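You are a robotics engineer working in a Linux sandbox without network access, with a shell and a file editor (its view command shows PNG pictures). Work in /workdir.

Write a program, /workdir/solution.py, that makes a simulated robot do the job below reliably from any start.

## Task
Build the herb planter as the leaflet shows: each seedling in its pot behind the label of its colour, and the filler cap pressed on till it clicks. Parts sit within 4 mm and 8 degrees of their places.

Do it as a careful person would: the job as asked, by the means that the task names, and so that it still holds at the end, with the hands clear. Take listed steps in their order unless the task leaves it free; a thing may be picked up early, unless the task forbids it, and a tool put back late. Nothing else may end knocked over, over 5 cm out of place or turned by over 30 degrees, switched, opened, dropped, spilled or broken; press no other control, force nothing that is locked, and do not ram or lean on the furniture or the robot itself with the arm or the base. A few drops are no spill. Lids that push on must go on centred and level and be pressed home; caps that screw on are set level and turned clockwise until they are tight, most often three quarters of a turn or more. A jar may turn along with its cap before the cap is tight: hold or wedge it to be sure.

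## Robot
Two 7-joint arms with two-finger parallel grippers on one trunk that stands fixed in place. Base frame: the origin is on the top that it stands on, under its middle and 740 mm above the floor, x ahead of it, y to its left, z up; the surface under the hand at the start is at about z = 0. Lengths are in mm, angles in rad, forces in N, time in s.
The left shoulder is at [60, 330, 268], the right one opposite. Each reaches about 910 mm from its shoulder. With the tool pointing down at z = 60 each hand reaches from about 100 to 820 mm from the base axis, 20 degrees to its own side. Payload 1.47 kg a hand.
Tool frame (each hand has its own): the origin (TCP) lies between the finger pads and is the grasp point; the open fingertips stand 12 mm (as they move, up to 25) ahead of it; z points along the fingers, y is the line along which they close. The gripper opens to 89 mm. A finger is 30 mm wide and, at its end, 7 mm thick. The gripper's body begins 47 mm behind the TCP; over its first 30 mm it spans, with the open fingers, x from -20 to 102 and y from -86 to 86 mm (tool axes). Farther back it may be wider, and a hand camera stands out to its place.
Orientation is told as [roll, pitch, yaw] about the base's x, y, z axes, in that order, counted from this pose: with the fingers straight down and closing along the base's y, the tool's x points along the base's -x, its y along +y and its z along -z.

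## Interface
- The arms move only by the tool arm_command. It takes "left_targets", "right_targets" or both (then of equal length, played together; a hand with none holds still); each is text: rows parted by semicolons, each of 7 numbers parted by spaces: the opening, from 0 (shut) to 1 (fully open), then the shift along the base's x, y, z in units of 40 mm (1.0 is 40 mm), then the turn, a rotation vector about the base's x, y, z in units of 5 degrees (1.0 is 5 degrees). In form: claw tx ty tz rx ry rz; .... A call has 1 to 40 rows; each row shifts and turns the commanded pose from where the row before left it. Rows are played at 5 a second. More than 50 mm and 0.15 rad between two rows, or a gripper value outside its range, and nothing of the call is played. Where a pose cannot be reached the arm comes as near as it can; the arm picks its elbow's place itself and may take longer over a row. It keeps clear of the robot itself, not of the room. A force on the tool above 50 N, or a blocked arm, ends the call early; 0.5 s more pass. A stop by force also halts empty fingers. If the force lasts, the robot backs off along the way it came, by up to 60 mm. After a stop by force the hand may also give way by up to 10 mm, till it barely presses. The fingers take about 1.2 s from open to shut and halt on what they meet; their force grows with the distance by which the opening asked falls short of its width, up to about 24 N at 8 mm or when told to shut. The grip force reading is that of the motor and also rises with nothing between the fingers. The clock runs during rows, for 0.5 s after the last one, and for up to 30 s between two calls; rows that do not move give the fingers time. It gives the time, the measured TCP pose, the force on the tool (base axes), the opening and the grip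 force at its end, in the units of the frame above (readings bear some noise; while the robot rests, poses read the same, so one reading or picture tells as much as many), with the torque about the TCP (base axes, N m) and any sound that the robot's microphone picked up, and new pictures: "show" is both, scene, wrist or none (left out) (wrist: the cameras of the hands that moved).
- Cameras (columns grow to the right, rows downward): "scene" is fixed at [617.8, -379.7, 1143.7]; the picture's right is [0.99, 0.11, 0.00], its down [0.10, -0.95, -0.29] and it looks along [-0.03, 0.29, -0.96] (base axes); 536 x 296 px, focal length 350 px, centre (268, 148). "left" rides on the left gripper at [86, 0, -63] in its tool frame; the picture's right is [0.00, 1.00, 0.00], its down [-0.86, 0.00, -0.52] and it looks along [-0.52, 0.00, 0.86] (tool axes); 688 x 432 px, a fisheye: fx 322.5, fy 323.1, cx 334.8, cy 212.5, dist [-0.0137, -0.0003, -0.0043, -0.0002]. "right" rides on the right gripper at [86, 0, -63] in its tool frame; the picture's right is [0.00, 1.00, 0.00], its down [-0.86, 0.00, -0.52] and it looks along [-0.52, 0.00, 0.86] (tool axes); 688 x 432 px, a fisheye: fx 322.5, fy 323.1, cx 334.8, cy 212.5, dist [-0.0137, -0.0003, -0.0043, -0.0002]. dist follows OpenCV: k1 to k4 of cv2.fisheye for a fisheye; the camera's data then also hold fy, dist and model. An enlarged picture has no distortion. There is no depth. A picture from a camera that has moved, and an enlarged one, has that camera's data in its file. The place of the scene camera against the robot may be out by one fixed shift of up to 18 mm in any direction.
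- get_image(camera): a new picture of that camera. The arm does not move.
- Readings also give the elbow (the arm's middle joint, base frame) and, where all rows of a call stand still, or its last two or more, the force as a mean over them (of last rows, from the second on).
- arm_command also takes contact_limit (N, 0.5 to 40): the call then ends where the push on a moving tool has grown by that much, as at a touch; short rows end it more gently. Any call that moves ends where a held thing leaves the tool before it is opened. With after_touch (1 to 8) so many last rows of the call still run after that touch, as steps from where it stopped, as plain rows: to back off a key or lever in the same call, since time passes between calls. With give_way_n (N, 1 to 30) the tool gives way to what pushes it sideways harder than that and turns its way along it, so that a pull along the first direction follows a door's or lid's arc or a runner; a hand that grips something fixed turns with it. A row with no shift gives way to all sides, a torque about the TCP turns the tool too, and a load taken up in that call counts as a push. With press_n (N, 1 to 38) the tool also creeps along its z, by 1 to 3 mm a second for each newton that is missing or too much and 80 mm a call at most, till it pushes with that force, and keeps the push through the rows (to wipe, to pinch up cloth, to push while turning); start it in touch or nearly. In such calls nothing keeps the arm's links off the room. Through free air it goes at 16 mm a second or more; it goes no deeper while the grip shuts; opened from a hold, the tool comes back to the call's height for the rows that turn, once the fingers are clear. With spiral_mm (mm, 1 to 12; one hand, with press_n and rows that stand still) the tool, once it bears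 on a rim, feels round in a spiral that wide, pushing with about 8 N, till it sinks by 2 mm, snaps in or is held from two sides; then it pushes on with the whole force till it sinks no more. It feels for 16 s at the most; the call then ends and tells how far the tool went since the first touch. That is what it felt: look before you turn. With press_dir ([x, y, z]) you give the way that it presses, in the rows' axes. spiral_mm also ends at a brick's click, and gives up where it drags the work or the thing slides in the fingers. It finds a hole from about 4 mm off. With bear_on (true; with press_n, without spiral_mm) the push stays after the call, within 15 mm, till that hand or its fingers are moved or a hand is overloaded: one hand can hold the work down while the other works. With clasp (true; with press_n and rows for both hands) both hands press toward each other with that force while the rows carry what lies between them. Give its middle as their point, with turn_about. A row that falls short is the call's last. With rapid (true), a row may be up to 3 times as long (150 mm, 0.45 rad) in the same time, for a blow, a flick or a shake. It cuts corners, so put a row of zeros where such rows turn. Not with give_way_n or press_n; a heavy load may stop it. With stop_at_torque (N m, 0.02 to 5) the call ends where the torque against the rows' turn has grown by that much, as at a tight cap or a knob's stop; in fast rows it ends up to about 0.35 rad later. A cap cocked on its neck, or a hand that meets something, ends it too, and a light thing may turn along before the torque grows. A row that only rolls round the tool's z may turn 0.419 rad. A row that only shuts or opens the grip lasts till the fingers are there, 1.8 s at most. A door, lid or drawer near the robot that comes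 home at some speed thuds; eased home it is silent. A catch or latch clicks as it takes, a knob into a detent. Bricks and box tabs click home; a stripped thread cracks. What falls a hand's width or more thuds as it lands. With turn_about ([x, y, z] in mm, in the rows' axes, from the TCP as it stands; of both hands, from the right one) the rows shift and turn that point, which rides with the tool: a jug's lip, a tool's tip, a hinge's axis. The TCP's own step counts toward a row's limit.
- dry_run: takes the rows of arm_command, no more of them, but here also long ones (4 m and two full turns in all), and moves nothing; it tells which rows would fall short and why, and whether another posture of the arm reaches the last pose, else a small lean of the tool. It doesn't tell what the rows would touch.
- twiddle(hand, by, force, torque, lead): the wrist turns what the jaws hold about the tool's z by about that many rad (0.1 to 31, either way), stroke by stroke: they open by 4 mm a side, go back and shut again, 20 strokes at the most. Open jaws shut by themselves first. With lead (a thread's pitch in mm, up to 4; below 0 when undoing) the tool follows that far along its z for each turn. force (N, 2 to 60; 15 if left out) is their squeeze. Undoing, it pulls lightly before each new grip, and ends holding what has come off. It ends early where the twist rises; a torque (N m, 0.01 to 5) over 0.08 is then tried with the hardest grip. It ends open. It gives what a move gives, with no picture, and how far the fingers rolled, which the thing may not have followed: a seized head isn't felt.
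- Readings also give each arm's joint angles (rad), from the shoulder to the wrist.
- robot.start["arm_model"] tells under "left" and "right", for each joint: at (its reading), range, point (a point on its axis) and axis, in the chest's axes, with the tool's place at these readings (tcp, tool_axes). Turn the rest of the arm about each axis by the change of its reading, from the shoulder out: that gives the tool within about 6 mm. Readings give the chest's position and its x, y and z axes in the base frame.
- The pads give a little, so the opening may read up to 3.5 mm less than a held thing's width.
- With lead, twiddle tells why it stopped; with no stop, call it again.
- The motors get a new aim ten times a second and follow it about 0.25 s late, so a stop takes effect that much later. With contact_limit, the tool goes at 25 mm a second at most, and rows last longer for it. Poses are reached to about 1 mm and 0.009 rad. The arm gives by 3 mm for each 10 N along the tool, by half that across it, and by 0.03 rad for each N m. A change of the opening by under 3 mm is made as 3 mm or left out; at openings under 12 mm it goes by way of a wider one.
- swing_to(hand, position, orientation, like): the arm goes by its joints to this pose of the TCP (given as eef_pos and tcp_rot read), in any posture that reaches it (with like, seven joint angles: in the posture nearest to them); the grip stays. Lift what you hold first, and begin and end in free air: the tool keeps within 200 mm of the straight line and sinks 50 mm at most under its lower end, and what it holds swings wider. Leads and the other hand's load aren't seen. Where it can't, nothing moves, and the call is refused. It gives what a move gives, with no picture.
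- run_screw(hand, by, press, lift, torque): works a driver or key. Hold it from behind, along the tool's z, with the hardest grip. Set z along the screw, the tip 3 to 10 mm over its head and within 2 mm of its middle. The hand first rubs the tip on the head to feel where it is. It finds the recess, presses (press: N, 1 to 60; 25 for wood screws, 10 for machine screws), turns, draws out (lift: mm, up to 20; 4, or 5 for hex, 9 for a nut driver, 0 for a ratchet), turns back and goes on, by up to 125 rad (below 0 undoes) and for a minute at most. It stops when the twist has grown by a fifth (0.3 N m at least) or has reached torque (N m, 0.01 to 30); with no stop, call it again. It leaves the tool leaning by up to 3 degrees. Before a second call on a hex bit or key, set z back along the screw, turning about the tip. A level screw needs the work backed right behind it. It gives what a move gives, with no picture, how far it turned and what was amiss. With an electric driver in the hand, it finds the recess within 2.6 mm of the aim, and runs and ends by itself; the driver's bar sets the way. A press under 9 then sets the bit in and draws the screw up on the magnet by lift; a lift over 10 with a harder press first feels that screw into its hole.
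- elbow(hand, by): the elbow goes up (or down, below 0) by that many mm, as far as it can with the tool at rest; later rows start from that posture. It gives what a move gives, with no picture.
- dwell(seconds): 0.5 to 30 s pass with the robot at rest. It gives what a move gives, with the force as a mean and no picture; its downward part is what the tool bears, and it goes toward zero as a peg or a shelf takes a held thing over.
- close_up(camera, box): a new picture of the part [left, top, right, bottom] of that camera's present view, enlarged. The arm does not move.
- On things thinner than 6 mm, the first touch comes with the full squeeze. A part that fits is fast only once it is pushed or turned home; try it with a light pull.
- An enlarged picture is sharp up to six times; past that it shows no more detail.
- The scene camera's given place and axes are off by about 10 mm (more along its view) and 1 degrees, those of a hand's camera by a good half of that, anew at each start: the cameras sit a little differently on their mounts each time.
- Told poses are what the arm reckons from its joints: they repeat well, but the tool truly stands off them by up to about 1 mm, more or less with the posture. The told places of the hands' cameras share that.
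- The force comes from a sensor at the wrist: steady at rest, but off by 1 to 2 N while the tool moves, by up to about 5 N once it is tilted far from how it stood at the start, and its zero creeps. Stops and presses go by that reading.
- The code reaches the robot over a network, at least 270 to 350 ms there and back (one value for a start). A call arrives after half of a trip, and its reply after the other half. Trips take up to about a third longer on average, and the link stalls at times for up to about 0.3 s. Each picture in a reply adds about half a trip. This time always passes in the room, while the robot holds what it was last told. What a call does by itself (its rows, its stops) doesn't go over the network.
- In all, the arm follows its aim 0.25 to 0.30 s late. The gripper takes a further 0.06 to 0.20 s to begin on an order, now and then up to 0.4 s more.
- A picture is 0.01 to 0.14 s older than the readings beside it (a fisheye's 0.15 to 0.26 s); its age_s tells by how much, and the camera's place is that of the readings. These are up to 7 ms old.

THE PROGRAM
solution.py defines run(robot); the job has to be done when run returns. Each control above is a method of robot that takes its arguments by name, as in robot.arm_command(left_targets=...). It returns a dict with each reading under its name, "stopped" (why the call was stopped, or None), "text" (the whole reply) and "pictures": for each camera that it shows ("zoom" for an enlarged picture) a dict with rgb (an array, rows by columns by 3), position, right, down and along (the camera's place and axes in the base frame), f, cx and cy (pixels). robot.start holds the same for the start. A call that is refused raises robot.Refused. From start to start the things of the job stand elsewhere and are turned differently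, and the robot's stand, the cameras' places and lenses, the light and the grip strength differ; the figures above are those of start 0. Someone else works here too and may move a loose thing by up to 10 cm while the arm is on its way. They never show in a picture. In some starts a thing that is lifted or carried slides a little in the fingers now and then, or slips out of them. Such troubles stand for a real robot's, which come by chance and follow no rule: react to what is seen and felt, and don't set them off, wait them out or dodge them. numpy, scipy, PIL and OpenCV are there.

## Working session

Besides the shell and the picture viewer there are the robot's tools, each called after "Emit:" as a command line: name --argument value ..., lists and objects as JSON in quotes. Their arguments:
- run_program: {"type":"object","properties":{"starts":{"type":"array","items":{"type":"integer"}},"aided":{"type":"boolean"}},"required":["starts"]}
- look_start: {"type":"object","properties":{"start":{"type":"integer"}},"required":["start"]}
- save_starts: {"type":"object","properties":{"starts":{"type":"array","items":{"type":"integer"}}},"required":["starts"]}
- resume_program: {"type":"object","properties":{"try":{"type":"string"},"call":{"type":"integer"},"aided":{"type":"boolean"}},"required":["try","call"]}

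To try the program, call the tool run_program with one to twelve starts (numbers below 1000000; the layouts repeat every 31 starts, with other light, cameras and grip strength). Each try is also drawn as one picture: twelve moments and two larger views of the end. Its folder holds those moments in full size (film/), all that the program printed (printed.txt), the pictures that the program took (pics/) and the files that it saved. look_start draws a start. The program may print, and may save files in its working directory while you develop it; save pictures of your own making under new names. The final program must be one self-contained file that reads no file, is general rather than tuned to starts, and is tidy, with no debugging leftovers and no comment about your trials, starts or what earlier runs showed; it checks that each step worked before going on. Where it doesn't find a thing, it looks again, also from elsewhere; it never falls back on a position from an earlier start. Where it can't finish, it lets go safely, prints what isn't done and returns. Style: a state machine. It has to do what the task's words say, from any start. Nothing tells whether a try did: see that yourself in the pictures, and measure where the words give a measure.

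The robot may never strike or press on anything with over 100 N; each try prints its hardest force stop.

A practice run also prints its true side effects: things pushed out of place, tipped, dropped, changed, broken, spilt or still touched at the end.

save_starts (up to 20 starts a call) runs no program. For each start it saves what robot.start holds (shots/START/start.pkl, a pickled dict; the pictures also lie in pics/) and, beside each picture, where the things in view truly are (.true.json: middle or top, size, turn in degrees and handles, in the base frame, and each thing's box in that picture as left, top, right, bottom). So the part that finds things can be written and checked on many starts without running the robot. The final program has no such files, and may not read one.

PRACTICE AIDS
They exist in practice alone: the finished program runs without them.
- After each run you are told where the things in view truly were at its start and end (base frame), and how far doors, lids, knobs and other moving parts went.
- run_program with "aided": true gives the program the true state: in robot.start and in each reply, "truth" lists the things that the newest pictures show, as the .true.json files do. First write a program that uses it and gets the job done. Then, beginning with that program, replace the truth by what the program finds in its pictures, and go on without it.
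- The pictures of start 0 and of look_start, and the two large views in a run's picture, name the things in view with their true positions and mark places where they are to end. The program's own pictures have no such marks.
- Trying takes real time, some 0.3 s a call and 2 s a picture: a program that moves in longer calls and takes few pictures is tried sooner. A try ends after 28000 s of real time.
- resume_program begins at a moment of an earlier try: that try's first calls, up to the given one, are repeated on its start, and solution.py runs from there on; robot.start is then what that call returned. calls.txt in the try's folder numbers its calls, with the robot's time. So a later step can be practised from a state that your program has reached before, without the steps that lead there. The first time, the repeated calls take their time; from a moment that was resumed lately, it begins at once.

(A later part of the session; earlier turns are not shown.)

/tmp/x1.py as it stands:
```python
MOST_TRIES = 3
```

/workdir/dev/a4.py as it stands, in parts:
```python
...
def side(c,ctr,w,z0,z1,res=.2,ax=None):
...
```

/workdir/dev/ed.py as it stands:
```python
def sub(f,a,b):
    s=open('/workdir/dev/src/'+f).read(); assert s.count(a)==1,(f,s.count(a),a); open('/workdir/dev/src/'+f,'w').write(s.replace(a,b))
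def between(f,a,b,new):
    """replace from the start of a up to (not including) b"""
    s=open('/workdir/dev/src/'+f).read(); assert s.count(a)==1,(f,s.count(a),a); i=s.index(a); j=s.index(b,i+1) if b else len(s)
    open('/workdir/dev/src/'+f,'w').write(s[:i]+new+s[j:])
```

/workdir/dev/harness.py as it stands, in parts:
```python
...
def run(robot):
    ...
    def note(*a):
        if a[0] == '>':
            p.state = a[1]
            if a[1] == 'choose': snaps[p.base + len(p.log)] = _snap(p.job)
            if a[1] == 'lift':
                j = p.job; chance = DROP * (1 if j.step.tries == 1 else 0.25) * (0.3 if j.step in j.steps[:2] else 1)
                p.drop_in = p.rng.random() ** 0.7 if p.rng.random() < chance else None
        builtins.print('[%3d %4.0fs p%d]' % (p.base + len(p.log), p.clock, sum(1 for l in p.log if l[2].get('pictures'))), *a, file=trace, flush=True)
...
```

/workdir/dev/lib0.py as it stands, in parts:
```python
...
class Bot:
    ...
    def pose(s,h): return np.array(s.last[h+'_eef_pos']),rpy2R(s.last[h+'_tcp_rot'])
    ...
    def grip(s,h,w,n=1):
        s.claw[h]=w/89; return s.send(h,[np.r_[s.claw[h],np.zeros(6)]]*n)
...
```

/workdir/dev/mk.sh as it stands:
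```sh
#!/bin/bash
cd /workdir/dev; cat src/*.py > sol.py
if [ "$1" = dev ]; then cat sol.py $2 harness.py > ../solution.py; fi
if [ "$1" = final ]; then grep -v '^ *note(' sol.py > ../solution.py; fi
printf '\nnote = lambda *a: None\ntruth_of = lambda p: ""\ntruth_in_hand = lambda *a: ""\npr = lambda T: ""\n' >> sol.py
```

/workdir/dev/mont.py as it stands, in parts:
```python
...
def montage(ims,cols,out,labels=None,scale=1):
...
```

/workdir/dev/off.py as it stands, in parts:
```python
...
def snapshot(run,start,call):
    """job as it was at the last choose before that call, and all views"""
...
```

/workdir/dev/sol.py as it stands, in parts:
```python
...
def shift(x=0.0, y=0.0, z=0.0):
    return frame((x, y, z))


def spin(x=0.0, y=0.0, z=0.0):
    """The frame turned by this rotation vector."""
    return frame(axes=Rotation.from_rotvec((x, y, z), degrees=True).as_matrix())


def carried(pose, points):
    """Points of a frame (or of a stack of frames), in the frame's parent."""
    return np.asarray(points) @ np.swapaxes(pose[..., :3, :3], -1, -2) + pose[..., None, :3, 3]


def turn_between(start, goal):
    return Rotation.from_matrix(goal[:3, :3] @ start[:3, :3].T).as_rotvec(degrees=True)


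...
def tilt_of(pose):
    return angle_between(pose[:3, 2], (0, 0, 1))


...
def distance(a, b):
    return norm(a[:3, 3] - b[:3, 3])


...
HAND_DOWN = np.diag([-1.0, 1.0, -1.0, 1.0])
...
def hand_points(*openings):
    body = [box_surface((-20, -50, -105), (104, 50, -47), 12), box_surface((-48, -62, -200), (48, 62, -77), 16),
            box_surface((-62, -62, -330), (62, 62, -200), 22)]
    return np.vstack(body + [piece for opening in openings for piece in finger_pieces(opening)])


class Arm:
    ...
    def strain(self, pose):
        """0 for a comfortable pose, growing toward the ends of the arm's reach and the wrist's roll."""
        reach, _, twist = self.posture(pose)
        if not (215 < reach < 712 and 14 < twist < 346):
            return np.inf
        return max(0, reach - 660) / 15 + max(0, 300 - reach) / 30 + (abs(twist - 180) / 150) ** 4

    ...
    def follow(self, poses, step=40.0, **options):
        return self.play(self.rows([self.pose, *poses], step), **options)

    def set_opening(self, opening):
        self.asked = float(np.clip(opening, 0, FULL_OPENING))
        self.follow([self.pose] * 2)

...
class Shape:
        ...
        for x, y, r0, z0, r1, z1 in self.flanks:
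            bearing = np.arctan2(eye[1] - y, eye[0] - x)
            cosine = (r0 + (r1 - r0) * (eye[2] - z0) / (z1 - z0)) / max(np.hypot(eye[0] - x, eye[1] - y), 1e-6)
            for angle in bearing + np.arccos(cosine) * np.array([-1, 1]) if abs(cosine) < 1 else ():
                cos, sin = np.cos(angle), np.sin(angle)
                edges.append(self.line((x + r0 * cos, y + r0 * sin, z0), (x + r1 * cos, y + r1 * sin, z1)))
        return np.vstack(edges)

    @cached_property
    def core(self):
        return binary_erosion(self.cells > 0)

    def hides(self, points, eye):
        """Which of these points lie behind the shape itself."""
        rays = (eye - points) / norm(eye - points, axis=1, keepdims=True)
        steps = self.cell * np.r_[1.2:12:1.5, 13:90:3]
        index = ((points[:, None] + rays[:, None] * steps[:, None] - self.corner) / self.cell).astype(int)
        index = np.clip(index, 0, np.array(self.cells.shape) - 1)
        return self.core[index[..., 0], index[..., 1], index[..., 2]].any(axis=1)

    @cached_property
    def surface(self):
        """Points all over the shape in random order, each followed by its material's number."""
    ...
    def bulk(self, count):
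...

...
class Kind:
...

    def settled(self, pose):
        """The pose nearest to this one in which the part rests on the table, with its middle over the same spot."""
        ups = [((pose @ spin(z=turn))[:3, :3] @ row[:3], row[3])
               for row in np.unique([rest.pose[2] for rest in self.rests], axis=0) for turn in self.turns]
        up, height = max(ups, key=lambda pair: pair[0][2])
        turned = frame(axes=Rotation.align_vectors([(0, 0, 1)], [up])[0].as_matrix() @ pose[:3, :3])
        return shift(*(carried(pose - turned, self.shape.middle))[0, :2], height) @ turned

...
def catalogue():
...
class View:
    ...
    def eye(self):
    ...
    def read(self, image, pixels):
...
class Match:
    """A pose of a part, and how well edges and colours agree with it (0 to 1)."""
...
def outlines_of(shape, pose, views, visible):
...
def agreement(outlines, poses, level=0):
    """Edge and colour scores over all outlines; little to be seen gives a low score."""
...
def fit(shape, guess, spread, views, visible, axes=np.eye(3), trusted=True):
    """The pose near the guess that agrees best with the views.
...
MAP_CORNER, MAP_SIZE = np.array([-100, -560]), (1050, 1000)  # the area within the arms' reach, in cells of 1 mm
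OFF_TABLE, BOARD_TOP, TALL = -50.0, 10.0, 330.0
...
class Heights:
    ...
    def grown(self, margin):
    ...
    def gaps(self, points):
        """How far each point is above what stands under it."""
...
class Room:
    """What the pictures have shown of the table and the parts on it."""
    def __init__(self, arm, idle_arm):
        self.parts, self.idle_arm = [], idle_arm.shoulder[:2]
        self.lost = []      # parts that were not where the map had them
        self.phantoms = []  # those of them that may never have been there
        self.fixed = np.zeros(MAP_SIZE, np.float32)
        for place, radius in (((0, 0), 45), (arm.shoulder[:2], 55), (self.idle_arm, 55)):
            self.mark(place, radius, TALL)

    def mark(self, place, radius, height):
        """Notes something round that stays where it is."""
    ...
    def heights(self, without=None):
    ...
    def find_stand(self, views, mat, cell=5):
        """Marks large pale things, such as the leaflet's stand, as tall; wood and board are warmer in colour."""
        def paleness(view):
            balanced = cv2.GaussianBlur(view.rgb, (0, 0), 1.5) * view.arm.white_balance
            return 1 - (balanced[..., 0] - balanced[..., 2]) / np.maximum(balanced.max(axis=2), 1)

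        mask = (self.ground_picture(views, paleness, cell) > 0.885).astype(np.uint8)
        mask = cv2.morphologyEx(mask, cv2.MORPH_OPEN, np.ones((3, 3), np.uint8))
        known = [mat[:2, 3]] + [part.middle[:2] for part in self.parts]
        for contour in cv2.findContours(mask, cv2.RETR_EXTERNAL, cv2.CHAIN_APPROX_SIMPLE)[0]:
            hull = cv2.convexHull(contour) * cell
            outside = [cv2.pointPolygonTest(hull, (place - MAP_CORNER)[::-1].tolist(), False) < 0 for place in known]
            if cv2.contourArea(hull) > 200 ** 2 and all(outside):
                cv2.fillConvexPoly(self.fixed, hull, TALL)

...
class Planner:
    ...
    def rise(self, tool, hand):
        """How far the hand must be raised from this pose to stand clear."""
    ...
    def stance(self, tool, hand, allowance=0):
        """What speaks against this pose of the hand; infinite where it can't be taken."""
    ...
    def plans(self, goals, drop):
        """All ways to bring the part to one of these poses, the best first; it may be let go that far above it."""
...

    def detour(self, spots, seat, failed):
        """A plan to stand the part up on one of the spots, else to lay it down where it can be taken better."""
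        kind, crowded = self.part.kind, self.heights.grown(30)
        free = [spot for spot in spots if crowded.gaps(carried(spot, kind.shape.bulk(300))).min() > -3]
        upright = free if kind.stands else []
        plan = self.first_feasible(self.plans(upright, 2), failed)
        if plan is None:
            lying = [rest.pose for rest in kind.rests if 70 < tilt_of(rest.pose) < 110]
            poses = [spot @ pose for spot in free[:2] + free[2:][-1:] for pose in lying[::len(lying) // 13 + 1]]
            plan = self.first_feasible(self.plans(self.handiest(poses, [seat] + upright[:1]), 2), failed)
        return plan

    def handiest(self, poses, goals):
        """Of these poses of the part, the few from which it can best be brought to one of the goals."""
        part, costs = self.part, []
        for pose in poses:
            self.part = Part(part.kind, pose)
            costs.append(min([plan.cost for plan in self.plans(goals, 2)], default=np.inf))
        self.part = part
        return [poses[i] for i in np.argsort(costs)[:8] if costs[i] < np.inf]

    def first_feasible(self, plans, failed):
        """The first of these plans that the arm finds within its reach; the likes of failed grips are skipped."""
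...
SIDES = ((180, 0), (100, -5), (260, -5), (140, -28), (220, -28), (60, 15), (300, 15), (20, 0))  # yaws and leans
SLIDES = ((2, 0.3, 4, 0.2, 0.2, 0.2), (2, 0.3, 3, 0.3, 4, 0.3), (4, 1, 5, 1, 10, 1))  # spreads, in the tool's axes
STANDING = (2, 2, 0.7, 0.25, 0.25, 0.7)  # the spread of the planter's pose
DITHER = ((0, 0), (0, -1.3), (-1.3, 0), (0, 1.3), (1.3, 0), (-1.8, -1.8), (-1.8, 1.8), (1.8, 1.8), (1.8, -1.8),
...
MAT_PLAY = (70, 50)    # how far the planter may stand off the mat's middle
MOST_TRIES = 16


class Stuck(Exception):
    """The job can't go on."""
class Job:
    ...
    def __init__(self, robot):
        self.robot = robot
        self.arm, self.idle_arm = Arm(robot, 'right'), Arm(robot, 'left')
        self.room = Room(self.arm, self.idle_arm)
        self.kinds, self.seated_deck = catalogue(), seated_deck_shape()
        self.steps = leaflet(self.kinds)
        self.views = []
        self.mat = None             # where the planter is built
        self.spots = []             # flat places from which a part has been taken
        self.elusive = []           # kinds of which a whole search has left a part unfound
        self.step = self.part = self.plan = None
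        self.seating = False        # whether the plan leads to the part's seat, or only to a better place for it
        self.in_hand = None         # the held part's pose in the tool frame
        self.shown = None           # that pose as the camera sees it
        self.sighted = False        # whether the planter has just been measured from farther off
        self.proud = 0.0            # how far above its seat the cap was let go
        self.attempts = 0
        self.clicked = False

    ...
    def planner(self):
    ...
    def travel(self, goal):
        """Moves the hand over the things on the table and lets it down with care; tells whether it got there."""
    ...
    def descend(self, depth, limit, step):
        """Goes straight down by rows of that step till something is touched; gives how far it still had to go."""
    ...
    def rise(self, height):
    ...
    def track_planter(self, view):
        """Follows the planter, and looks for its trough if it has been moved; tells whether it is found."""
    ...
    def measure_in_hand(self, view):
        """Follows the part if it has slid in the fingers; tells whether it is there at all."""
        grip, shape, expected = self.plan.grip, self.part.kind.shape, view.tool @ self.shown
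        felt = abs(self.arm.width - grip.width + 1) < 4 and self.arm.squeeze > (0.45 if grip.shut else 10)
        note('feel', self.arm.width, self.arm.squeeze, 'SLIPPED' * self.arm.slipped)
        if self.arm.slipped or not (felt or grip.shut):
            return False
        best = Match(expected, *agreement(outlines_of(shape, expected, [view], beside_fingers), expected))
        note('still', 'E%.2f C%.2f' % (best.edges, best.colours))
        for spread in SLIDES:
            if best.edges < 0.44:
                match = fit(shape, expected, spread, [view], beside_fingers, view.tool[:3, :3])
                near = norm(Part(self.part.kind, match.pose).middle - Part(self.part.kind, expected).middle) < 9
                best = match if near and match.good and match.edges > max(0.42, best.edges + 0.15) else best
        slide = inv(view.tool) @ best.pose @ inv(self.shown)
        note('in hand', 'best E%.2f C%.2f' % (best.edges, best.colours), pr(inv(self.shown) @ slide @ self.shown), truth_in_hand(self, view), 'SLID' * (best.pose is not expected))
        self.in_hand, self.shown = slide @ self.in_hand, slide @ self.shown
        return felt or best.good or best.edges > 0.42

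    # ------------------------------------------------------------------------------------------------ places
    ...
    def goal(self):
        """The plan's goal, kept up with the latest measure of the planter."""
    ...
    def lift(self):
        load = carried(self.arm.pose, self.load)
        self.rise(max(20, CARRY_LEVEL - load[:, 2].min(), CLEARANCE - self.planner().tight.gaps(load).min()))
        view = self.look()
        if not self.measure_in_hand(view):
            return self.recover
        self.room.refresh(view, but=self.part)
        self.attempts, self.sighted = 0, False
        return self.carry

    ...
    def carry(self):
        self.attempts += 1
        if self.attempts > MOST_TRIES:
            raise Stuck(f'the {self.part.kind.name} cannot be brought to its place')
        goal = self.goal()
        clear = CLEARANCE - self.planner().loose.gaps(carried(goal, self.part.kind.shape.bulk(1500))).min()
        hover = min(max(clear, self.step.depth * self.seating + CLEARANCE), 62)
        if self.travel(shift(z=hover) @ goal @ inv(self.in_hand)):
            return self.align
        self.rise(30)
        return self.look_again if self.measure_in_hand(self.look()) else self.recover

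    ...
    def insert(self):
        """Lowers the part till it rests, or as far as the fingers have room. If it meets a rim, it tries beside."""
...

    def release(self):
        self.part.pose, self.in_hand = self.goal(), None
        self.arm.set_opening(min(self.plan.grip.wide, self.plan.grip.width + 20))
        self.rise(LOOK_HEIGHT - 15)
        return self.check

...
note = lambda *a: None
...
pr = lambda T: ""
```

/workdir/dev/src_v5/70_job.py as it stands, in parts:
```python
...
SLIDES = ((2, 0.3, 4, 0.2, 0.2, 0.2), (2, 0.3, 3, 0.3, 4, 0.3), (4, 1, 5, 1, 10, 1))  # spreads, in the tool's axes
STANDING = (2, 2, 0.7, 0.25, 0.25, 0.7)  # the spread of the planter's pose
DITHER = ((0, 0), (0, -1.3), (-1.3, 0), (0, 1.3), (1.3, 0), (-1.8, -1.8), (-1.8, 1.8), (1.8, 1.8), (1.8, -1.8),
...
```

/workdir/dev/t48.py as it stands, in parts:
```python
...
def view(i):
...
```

```bash
cd /workdir/dev; cat > /tmp/e.py <<'E'
from ed import *
# the arms are not the stand
sub('50_room.py','''        self.parts, self.idle_arm = [], idle_arm.shoulder[:2]
''','''        self.parts, self.idle_arm = [], idle_arm.shoulder[:2]
        self.columns = arm.shoulder[:2], self.idle_arm
''')
sub('50_room.py','''        for place, radius in (((0, 0), 45), (arm.shoulder[:2], 55), (self.idle_arm, 55)):
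            self.mark(place, radius, TALL)
''','''        for place, radius in zip(((0, 0), *self.columns), (45, 55, 55)):
            self.mark(place, radius, TALL)
''')
sub('50_room.py','''        """Marks large pale things, such as the leaflet's stand, as tall; wood and board are warmer in colour."""''',
'''        """Marks large pale things but the arms, such as the leaflet's stand, as tall; wood is warmer in colour."""''')
sub('50_room.py','''        mask = cv2.morphologyEx(mask, cv2.MORPH_OPEN, np.ones((3, 3), np.uint8))
        known =''','''        for column in self.columns:
            cv2.circle(mask, tuple(int(c) for c in (column - MAP_CORNER)[::-1] / cell), 350 // cell, 0, -1)
        mask = cv2.morphologyEx(mask, cv2.MORPH_OPEN, np.ones((3, 3), np.uint8))
        known =''')
# swivels
sub('70_job.py','''SLIDES = ((2, 0.3, 4, 0.2, 0.2, 0.2), (2, 0.3, 3, 0.3, 4, 0.3), (4, 1, 5, 1, 10, 1))  # spreads, in the tool's axes
''','''PADS = shift(z=12)  # the middle of the grip, in the tool frame
SLIDES = [(0, (2, 0.3, 4, 0.2, 0.2, 0.2)), (0, (2, 0.3, 3, 0.3, 4, 0.3))] + [  # swivels, with spreads in the tool's axes
    (swivel, (4, 1, 5, 1, 10, 1)) for swivel in (0, 30, -30, 60, -60, 90, -90)]
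''')
between('70_job.py','''        best = Match(expected, *agreement(''','''        slide = inv(view.tool) @ best.pose''','''        still = best = Match(expected, *agreement(outlines_of(shape, expected, [view], beside_fingers), expected))
        note('still', 'E%.2f C%.2f' % (best.edges, best.colours))
        for swivel, spread in SLIDES:
            if still.edges < 0.44 and best.edges < 0.6:
                guess = view.tool @ PADS @ spin(y=swivel) @ inv(PADS) @ self.shown
                match = fit(shape, guess, spread, [view], beside_fingers, view.tool[:3, :3])
                near = distance(match.pose @ inv(self.shown) @ PADS, view.tool @ PADS) < 11
                best = match if near and match.good and match.edges > max(0.42, best.edges + 0.15) else best
''')
sub('70_job.py','''        self.in_hand, self.shown = slide @ self.in_hand, slide @ self.shown
        return felt or best.good or best.edges > 0.42
''','''        self.in_hand, self.shown, self.seen = slide @ self.in_hand, slide @ self.shown, best.score > 0.22
        return felt or best.good or best.edges > 0.42

    def held_well(self):
        """Whether the camera shows how the part hangs in the fingers, and the hand can bring it to its goal so."""
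        hold, width = inv(self.in_hand), self.plan.grip.width
        if norm(turn_between(self.plan.hold, hold)) < 12:
            return self.seen
        return self.seen and self.planner().stance(self.goal() @ hold, hand_points(width, width + 10), 9) < np.inf
''')
sub('70_job.py','''        self.sighted = False        # whether the planter''','''        self.seen = False           # whether the latest picture has borne that out
        self.sighted = False        # whether the planter''')
sub('70_job.py','''        if self.attempts > MOST_TRIES:
            raise Stuck(f'the {self.part.kind.name} cannot be brought to its place')
''','''        if self.attempts > MOST_ROUNDS or not self.held_well():
            return self.set_aside
''')
sub('70_job.py','''MOST_TRIES = 16
''','''MOST_TRIES = 16        # of taking a part
MOST_ROUNDS = 4        # of bringing it to its place in one grip
''')
sub('70_job.py','''                return self.recover
            if self.fitting and not self.track_planter(view) and not self.sighted:''','''                return self.recover
            if not self.held_well():
                return self.set_aside
            if self.fitting and not self.track_planter(view) and not self.sighted:''')
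sub('70_job.py','''    def release(self):
''','''    def set_aside(self):
        """A part that can't be placed as it is held is set down in the open, to be taken anew."""
        print(f'The {self.part.kind.name} is set down for a new grip.')
        tool = self.planner().parking(self.spots, inv(self.in_hand), self.plan)
        note('park', pr(tool @ HAND_DOWN), pr(tool @ self.in_hand))
        self.plan, self.seating = replace(self.plan, goal=tool @ self.in_hand), False
        self.rise(40)
        if not self.travel(shift(z=40) @ tool) and self.arm.slipped:
            return self.recover
        self.descend(self.arm.pose[2, 3] - tool[2, 3] + 3, 7, 2)
        return self.release

    def release(self):
''')
between('60_plan.py','''    def detour(self, spots, seat, failed):''','''    def handiest(''','''    def free(self, spots):
        crowded = self.heights.grown(30)
        return [spot for spot in spots if crowded.gaps(carried(spot, self.part.kind.shape.bulk(300))).min() > -3]

    def detour(self, spots, seat, failed):
        """A plan to stand the part up on one of the spots, else to lay it down where it can be taken better."""
        kind, free = self.part.kind, self.free(spots)
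        upright = free if kind.stands else []
        plan = self.first_feasible(self.plans(upright, 2), failed)
        if plan is None:
            poses = [spot @ pose for spot in free[:2] + free[2:][-1:] for pose in kind.lying]
            plan = self.first_feasible(self.plans(self.handiest(poses, [seat] + upright[:1]), 2), failed)
        return plan

    def parking(self, spots, hold, plan):
        """The hand's pose that sets the part down as it is held: upright or lying on a spot, else where it was."""
        kind, free, hand = self.part.kind, self.free(spots), hand_points(plan.grip.width, plan.grip.wide)
        for poses in ([np.eye(4)] * kind.stands, kind.lying):
            tools = [spot @ pose @ spin(z=turn) @ hold for spot, pose, turn in product(free, poses, kind.turns)]
            costs = [self.stance(tool, hand, 3) + norm(turn_between(self.arm.pose, tool)) / 200 for tool in tools]
            if min(costs, default=np.inf) < 8:
                return tools[np.argmin(costs)]
        return self.part.pose @ plan.hold

''')
sub('35_parts.py','''    def settled(self, pose):''','''    @cached_property
    def lying(self):
        """Some of the ways in which it may lie on its side."""
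        poses = [rest.pose for rest in self.rests if 70 < tilt_of(rest.pose) < 100]
        return poses[::len(poses) // 13 + 1]

    def settled(self, pose):''')
E
PYTHONPATH=. python3 /tmp/e.py; ./mk.sh; cat ed.py; diff src_v5/60_plan.py src/60_plan.py; diff src_v5/70_job.py src/70_job.py | head -90; python3 - <<'E'
import sys; sys.path.insert(0,'/workdir/dev')
from sol import *
for k in catalogue().values(): print(k.name,len(k.lying),sorted({round(tilt_of(p)) for p in k.lying}))
E
```

```text
def sub(f,a,b):
    s=open('/workdir/dev/src/'+f).read(); assert s.count(a)==1,(f,s.count(a),a); open('/workdir/dev/src/'+f,'w').write(s.replace(a,b))
def between(f,a,b,new):
    """replace from the start of a up to (not including) b"""
    s=open('/workdir/dev/src/'+f).read(); assert s.count(a)==1,(f,s.count(a),a); i=s.index(a); j=s.index(b,i+1) if b else len(s)
    open('/workdir/dev/src/'+f,'w').write(s[:i]+new+s[j:])
65a66,69
>     def free(self, spots):
>         crowded = self.heights.grown(30)
>         return [spot for spot in spots if crowded.gaps(carried(spot, self.part.kind.shape.bulk(300))).min() > -3]
> 
68,69c72
<         kind, crowded = self.part.kind, self.heights.grown(30)
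<         free = [spot for spot in spots if crowded.gaps(carried(spot, kind.shape.bulk(300))).min() > -3]
---
>         kind, free = self.part.kind, self.free(spots)
73,74c76
<             lying = [rest.pose for rest in kind.rests if 70 < tilt_of(rest.pose) < 110]
<             poses = [spot @ pose for spot in free[:2] + free[2:][-1:] for pose in lying[::len(lying) // 13 + 1]]
---
>             poses = [spot @ pose for spot in free[:2] + free[2:][-1:] for pose in kind.lying]
76a79,88
> 
>     def parking(self, spots, hold, plan):
>         """The hand's pose that sets the part down as it is held: upright or lying on a spot, else where it was."""
>         kind, free, hand = self.part.kind, self.free(spots), hand_points(plan.grip.width, plan.grip.wide)
>         for poses in ([np.eye(4)] * kind.stands, kind.lying):
>             tools = [spot @ pose @ spin(z=turn) @ hold for spot, pose, turn in product(free, poses, kind.turns)]
>             costs = [self.stance(tool, hand, 3) + norm(turn_between(self.arm.pose, tool)) / 200 for tool in tools]
>             if min(costs, default=np.inf) < 8:
>                 return tools[np.argmin(costs)]
>         return self.part.pose @ plan.hold
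8c8,10
< SLIDES = ((2, 0.3, 4, 0.2, 0.2, 0.2), (2, 0.3, 3, 0.3, 4, 0.3), (4, 1, 5, 1, 10, 1))  # spreads, in the tool's axes
---
> PADS = shift(z=12)  # the middle of the grip, in the tool frame
> SLIDES = [(0, (2, 0.3, 4, 0.2, 0.2, 0.2)), (0, (2, 0.3, 3, 0.3, 4, 0.3))] + [  # swivels, with spreads in the tool's axes
>     (swivel, (4, 1, 5, 1, 10, 1)) for swivel in (0, 30, -30, 60, -60, 90, -90)]
20c22,23
< MOST_TRIES = 16
---
> MOST_TRIES = 16        # of taking a part
> MOST_ROUNDS = 4        # of bringing it to its place in one grip
43a47
>         self.seen = False           # whether the latest picture has borne that out
161c165
<         best = Match(expected, *agreement(outlines_of(shape, expected, [view], beside_fingers), expected))
---
>         still = best = Match(expected, *agreement(outlines_of(shape, expected, [view], beside_fingers), expected))
163,166c167,171
<         for spread in SLIDES:
<             if best.edges < 0.44:
<                 match = fit(shape, expected, spread, [view], beside_fingers, view.tool[:3, :3])
<                 near = norm(Part(self.part.kind, match.pose).middle - Part(self.part.kind, expected).middle) < 9
---
>         for swivel, spread in SLIDES:
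>             if still.edges < 0.44 and best.edges < 0.6:
>                 guess = view.tool @ PADS @ spin(y=swivel) @ inv(PADS) @ self.shown
>                 match = fit(shape, guess, spread, [view], beside_fingers, view.tool[:3, :3])
>                 near = distance(match.pose @ inv(self.shown) @ PADS, view.tool @ PADS) < 11
170c175
<         self.in_hand, self.shown = slide @ self.in_hand, slide @ self.shown
---
>         self.in_hand, self.shown, self.seen = slide @ self.in_hand, slide @ self.shown, best.score > 0.22
172a178,184
>     def held_well(self):
>         """Whether the camera shows how the part hangs in the fingers, and the hand can bring it to its goal so."""
>         hold, width = inv(self.in_hand), self.plan.grip.width
>         if norm(turn_between(self.plan.hold, hold)) < 12:
>             return self.seen
>         return self.seen and self.planner().stance(self.goal() @ hold, hand_points(width, width + 10), 9) < np.inf
> 
467,468c479,480
<         if self.attempts > MOST_TRIES:
<             raise Stuck(f'the {self.part.kind.name} cannot be brought to its place')
---
>         if self.attempts > MOST_ROUNDS or not self.held_well():
>             return self.set_aside
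492a505,506
>             if not self.held_well():
>                 return self.set_aside
526a541,552
> 
>     def set_aside(self):
>         """A part that can't be placed as it is held is set down in the open, to be taken anew."""
>         print(f'The {self.part.kind.name} is set down for a new grip.')
>         tool = self.planner().parking(self.spots, inv(self.in_hand), self.plan)
>         note('park', pr(tool @ HAND_DOWN), pr(tool @ self.in_hand))
>         self.plan, self.seating = replace(self.plan, goal=tool @ self.in_hand), False
>         self.rise(40)
>         if not self.travel(shift(z=40) @ tool) and self.arm.slipped:
>             return self.recover
>         self.descend(self.arm.pose[2, 3] - tool[2, 3] + 3, 7, 2)
>         return self.release
trough 0 []
deck 0 []
pot 12 [80]
cloche 12 [90]
gauge 12 [90]
cap 12 [90]
green seedling 12 [90]
green label 12 [90]
purple seedling 12 [90]
purple label 12 [90]
yellow seedling 12 [90]
yellow label 12 [90]
```

```bash
cd /workdir/dev; cat > /tmp/e.py <<'E'
from ed import *
between('70_job.py','PADS = shift(z=12)','STANDING =','''PADS = shift(z=12)  # the middle of the grip, in the tool frame
SLIDES = [(0, (2, 0.3, 4, 0.2, 0.2, 0.2)), (0, (2, 0.3, 3, 0.3, 4, 0.3)),  # swivels, with spreads in the tool's axes
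          *((swivel, (4, 1, 5, 1, 10, 1)) for swivel in (0, 30, -30, 60, -60, 90, -90))]
''')
s=open('harness.py').read()
if 'SWIVEL' not in s:
    s=s.replace('''                p.drop_in = p.rng''','''                if globals().get('SWIVEL') and j.step.tries == 1 and j.steps.index(j.step) in SWIVEL:
                    a, g, how = j.arm, j.plan.grip, SWIVEL[j.steps.index(j.step)]
                    if how == 'blind':
                        m = j.measure_in_hand
                        def blind(v):
                            r = m(v); j.seen = False; j.measure_in_hand = m; return r
                        j.measure_in_hand = blind
                    else:
                        to = [a.pose @ PADS @ spin(y=s * how) @ inv(PADS) for s in (1, -1)]
                        to = min(to, key=lambda t: j.planner().rise(t, hand_points(g.width, g.wide)) + tilt_of(t @ HAND_DOWN) / 20 + min(a.strain(t), 99))
                        to = shift(z=j.planner().rise(to, hand_points(g.width, g.wide))) @ to
                        builtins.print('INJECTED swivel', j.part.kind.name, pr(inv(a.pose) @ to), file=trace)
                        a.set_opening(g.wide); a.follow([to, to]); a.set_opening(g.shut); a.slipped = False
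                p.drop_in = p.rng''')
    open('harness.py','w').write(s)
E
PYTHONPATH=. python3 /tmp/e.py; ./mk.sh; cat > t50.py <<'E'
from off import *
import glob
ims=[]; names=[]
for run,start in [(30,42),(27,20),(27,21),(27,26),(27,27),(27,28),(27,29),(27,30),(28,25),(26,24)]:
    j,V=snapshot(run,start,42); old=j.room.fixed.copy()
    r=Room(j.arm,j.idle_arm); r.parts=[p for p in j.room.parts if p.kind.name=='deck']
    keep=j.arm.mount_error; j.arm.mount_error=np.eye(4); r.find_stand(V[:6],j.mat)
    im=np.dstack([old>=TALL,r.fixed>=TALL,r.fixed>=TALL]).astype(np.uint8)*255
    ims.append(np.ascontiguousarray(im[::-4,::-4])); names.append(start)
montage(ims,5,'/tmp/m1.png',names,1)
E
python3 t50.py
```

```text
(no output)
```

View /tmp/m1.png

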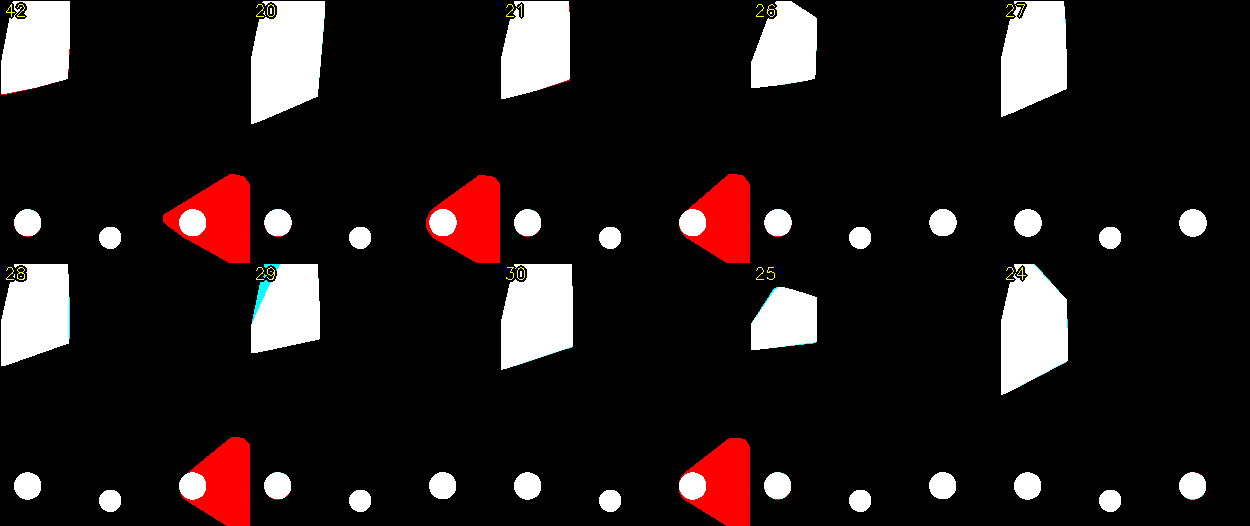

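```bash
cd /workdir/dev; echo "SWIVEL = {0:'blind', 1:'blind', 2:'blind', 3: 30, 5: 35, 6:'blind', 7: 55, 8: 45, 9:'blind', 11: 30, 12:'blind', 14: 40, 15:'blind'}" > /tmp/x1.py; ./mk.sh dev /tmp/x1.py
```

```text
(no output)
```

Emit:
run_program --starts '[42]' --aided true

```text
start 42: the program ran to its end; ended at 126 s after 51 calls; force stops 0; side effects: hp trough is still touched; picture: runs/031_start42/film.png
truly, at the start (base frame, mm): glazed trough middle [430.0, -96.0, 35.0], turned 0.0 degrees; planter deck middle [430.0, 41.0, 32.0], turned 0.0 degrees; clay herb pot middle [225.0, 71.0, 30.0], turned 0.0 degrees; sweet basil seedling middle [620.0, -24.0, 44.0], turned 0.0 degrees; sweet basil label middle [692.0, -119.0, 31.0], turned 0.0 degrees; herb cloche middle [147.0, 118.0, 50.0], turned -30.0 degrees; clay herb pot middle [225.0, -24.0, 30.0], turned 0.0 degrees; red perilla seedling middle [620.0, -119.0, 44.0], turned 0.0 degrees; red perilla label middle [692.0, 71.0, 31.0], turned 0.0 degrees; herb cloche middle [115.0, -24.0, 50.0], turned 0.0 degrees; clay herb pot middle [225.0, -119.0, 30.0], turned 0.0 degrees; golden marjoram seedling middle [620.0, 71.0, 44.0], turned 0.0 degrees; golden marjoram label middle [692.0, -24.0, 31.0], turned 0.0 degrees; herb cloche middle [118.0, -216.0, 40.0], turned -52.0 degrees; water gauge middle [765.0, 26.0, 48.0], turned 0.0 degrees; filler cap middle [765.0, -74.0, 20.0], turned 0.0 degrees
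truly, at the end (base frame, mm): glazed trough middle [430.0, -96.0, 35.0], turned 0.0 degrees; planter deck middle [430.0, 41.0, 32.0], turned 0.0 degrees; clay herb pot middle [225.0, 71.0, 30.0], turned 0.0 degrees; sweet basil seedling middle [620.0, -24.0, 44.0], turned 0.0 degrees; sweet basil label middle [692.0, -119.0, 31.0], turned 0.0 degrees; herb cloche middle [147.0, 118.0, 50.0], turned -30.0 degrees; clay herb pot middle [225.0, -24.0, 30.0], turned 0.0 degrees; red perilla seedling middle [620.0, -119.0, 44.0], turned 0.0 degrees; red perilla label middle [692.0, 71.0, 31.0], turned 0.0 degrees; herb cloche middle [115.0, -24.0, 50.0], turned 0.0 degrees; clay herb pot middle [225.0, -119.0, 30.0], turned 0.0 degrees; golden marjoram seedling middle [620.0, 71.0, 44.0], turned 0.0 degrees; golden marjoram label middle [692.0, -24.0, 31.0], turned 0.0 degrees; herb cloche middle [118.0, -216.0, 40.0], turned -52.0 degrees; water gauge middle [765.0, 26.0, 48.0], turned 0.0 degrees; filler cap middle [765.0, -74.0, 20.0], turned 0.0 degrees
Traceback (most recent call last):
  File "solution.py", line 2079, in run
    p.job.run()
    ~~~~~~~~~^^
  File "solution.py", line 1402, in run
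    note('>', state.__name__)
    ~~~~^^^^^^^^^^^^^^^^^^^^^
  File "solution.py", line 2061, in note
    builtins.print('[%3d %4.0fs p%d]' % (p.base + len(p.log), p.clock, sum(1 for l in p.log if l[2].get('pictures'))), *a, file=trace, flush=True)
    ~~~~~~~~~~~~~~^^^^^^^^^^^^^^^^^^^^^^^^^^^^^^^^^^^^^^^^^^^^^^^^^^^^^^^^^^^^^^^^^^^^^^^^^^^^^^^^^^^^^^^^^^^^^^^^^^^^^^^^^^^^^^^^^^^^^^^^^^^^^^^^
TypeError: Value after * must be an iterable, not Arm

calls 51 clock 125.4 cpu 45 MB 531 limits [(-1, -1), (-1, -1), (-1, -1)]
```

```bash
cd /workdir/dev; python3 - <<'E'
s=open('harness.py').read()
i=s.index("                if globals().get('SWIVEL')"); j=s.index("                p.drop_in = p.rng")
import re
b=s[i:j].replace('a, g, how =','arm, g, how =')
b=re.sub(r'\ba\.(pose|strain|set_opening|follow|slipped)',r'arm.\1',b)
open('harness.py','w').write(s[:i]+b+s[j:]); print(b)
E
./mk.sh dev /tmp/x1.py
```

```text
                if globals().get('SWIVEL') and j.step.tries == 1 and j.steps.index(j.step) in SWIVEL:
                    arm, g, how = j.arm, j.plan.grip, SWIVEL[j.steps.index(j.step)]
                    if how == 'blind':
                        m = j.measure_in_hand
                        def blind(v):
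                            r = m(v); j.seen = False; j.measure_in_hand = m; return r
                        j.measure_in_hand = blind
                    else:
                        to = [arm.pose @ PADS @ spin(y=s * how) @ inv(PADS) for s in (1, -1)]
                        to = min(to, key=lambda t: j.planner().rise(t, hand_points(g.width, g.wide)) + tilt_of(t @ HAND_DOWN) / 20 + min(arm.strain(t), 99))
                        to = shift(z=j.planner().rise(to, hand_points(g.width, g.wide))) @ to
                        builtins.print('INJECTED swivel', j.part.kind.name, pr(inv(arm.pose) @ to), file=trace)
                        arm.set_opening(g.wide); arm.follow([to, to]); arm.set_opening(g.shut); arm.slipped = False
```

Emit:
run_program --starts '[42]' --aided true

```text
start 42: the program ran to its end; ended at 1396 s after 726 calls; force stops 0; side effects: none; picture: runs/032_start42/film.png
truly, at the start (base frame, mm): glazed trough middle [430.0, -96.0, 35.0], turned 0.0 degrees; planter deck middle [430.0, 41.0, 32.0], turned 0.0 degrees; clay herb pot middle [225.0, 71.0, 30.0], turned 0.0 degrees; sweet basil seedling middle [620.0, -24.0, 44.0], turned 0.0 degrees; sweet basil label middle [692.0, -119.0, 31.0], turned 0.0 degrees; herb cloche middle [147.0, 118.0, 50.0], turned -30.0 degrees; clay herb pot middle [225.0, -24.0, 30.0], turned 0.0 degrees; red perilla seedling middle [620.0, -119.0, 44.0], turned 0.0 degrees; red perilla label middle [692.0, 71.0, 31.0], turned 0.0 degrees; herb cloche middle [115.0, -24.0, 50.0], turned 0.0 degrees; clay herb pot middle [225.0, -119.0, 30.0], turned 0.0 degrees; golden marjoram seedling middle [620.0, 71.0, 44.0], turned 0.0 degrees; golden marjoram label middle [692.0, -24.0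, 31.0], turned 0.0 degrees; herb cloche middle [118.0, -216.0, 40.0], turned -52.0 degrees; water gauge middle [765.0, 26.0, 48.0], turned 0.0 degrees; filler cap middle [765.0, -74.0, 20.0], turned 0.0 degrees
truly, at the end (base frame, mm): glazed trough middle [433.0, -281.0, 25.0], turned 1.0 degrees; planter deck middle [433.0, -281.0, 52.0], turned 1.0 degrees; clay herb pot middle [339.0, -269.0, 42.0], turned 2.0 degrees; sweet basil seedling middle [339.0, -269.0, 60.0], turned 6.0 degrees; sweet basil label middle [339.0, -319.0, 69.0], turned 1.0 degrees; herb cloche middle [340.0, -268.0, 88.0], turned -29.0 degrees; clay herb pot middle [408.0, -267.0, 42.0], turned 1.0 degrees; red perilla seedling middle [409.0, -268.0, 60.0], turned 1.0 degrees; red perilla label middle [409.0, -317.0, 69.0], turned 1.0 degrees; herb cloche middle [409.0, -268.0, 88.0], turned 1.0 degrees; clay herb pot middle [479.0, -267.0, 42.0], turned 0.0 degrees; golden marjoram seedling middle [479.0, -268.0, 60.0], turned 93.0 degrees; golden marjoram label middle [480.0, -316.0, 69.0], turned 1.0 degrees; herb cloche middle [479.0, -267.0, 88.0], turned -52.0 degrees; water gauge middle [537.0, -253.0, 58.0], turned -100.0 degrees; filler cap middle [538.0, -301.0, 62.0], turned 1.0 degrees
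The trough is set down for a new grip.
The deck is set down for a new grip.
The pot is set down for a new grip.
The green seedling is set down for a new grip.
The green seedling has slipped from the fingers.
The purple seedling has slipped from the fingers.
The yellow seedling is set down for a new grip.
The yellow seedling has slipped from the fingers.
The cloche is set down for a new grip.
The green label does not sit as it should.
The purple label is set down for a new grip.
The gauge is set down for a new grip.
The gauge does not sit as it should.
The cap is set down for a new grip.
The herb planter is built.
calls 726 clock 1396.3 cpu 173 MB 633 limits [(-1, -1), (-1, -1), (-1, -1)]
```

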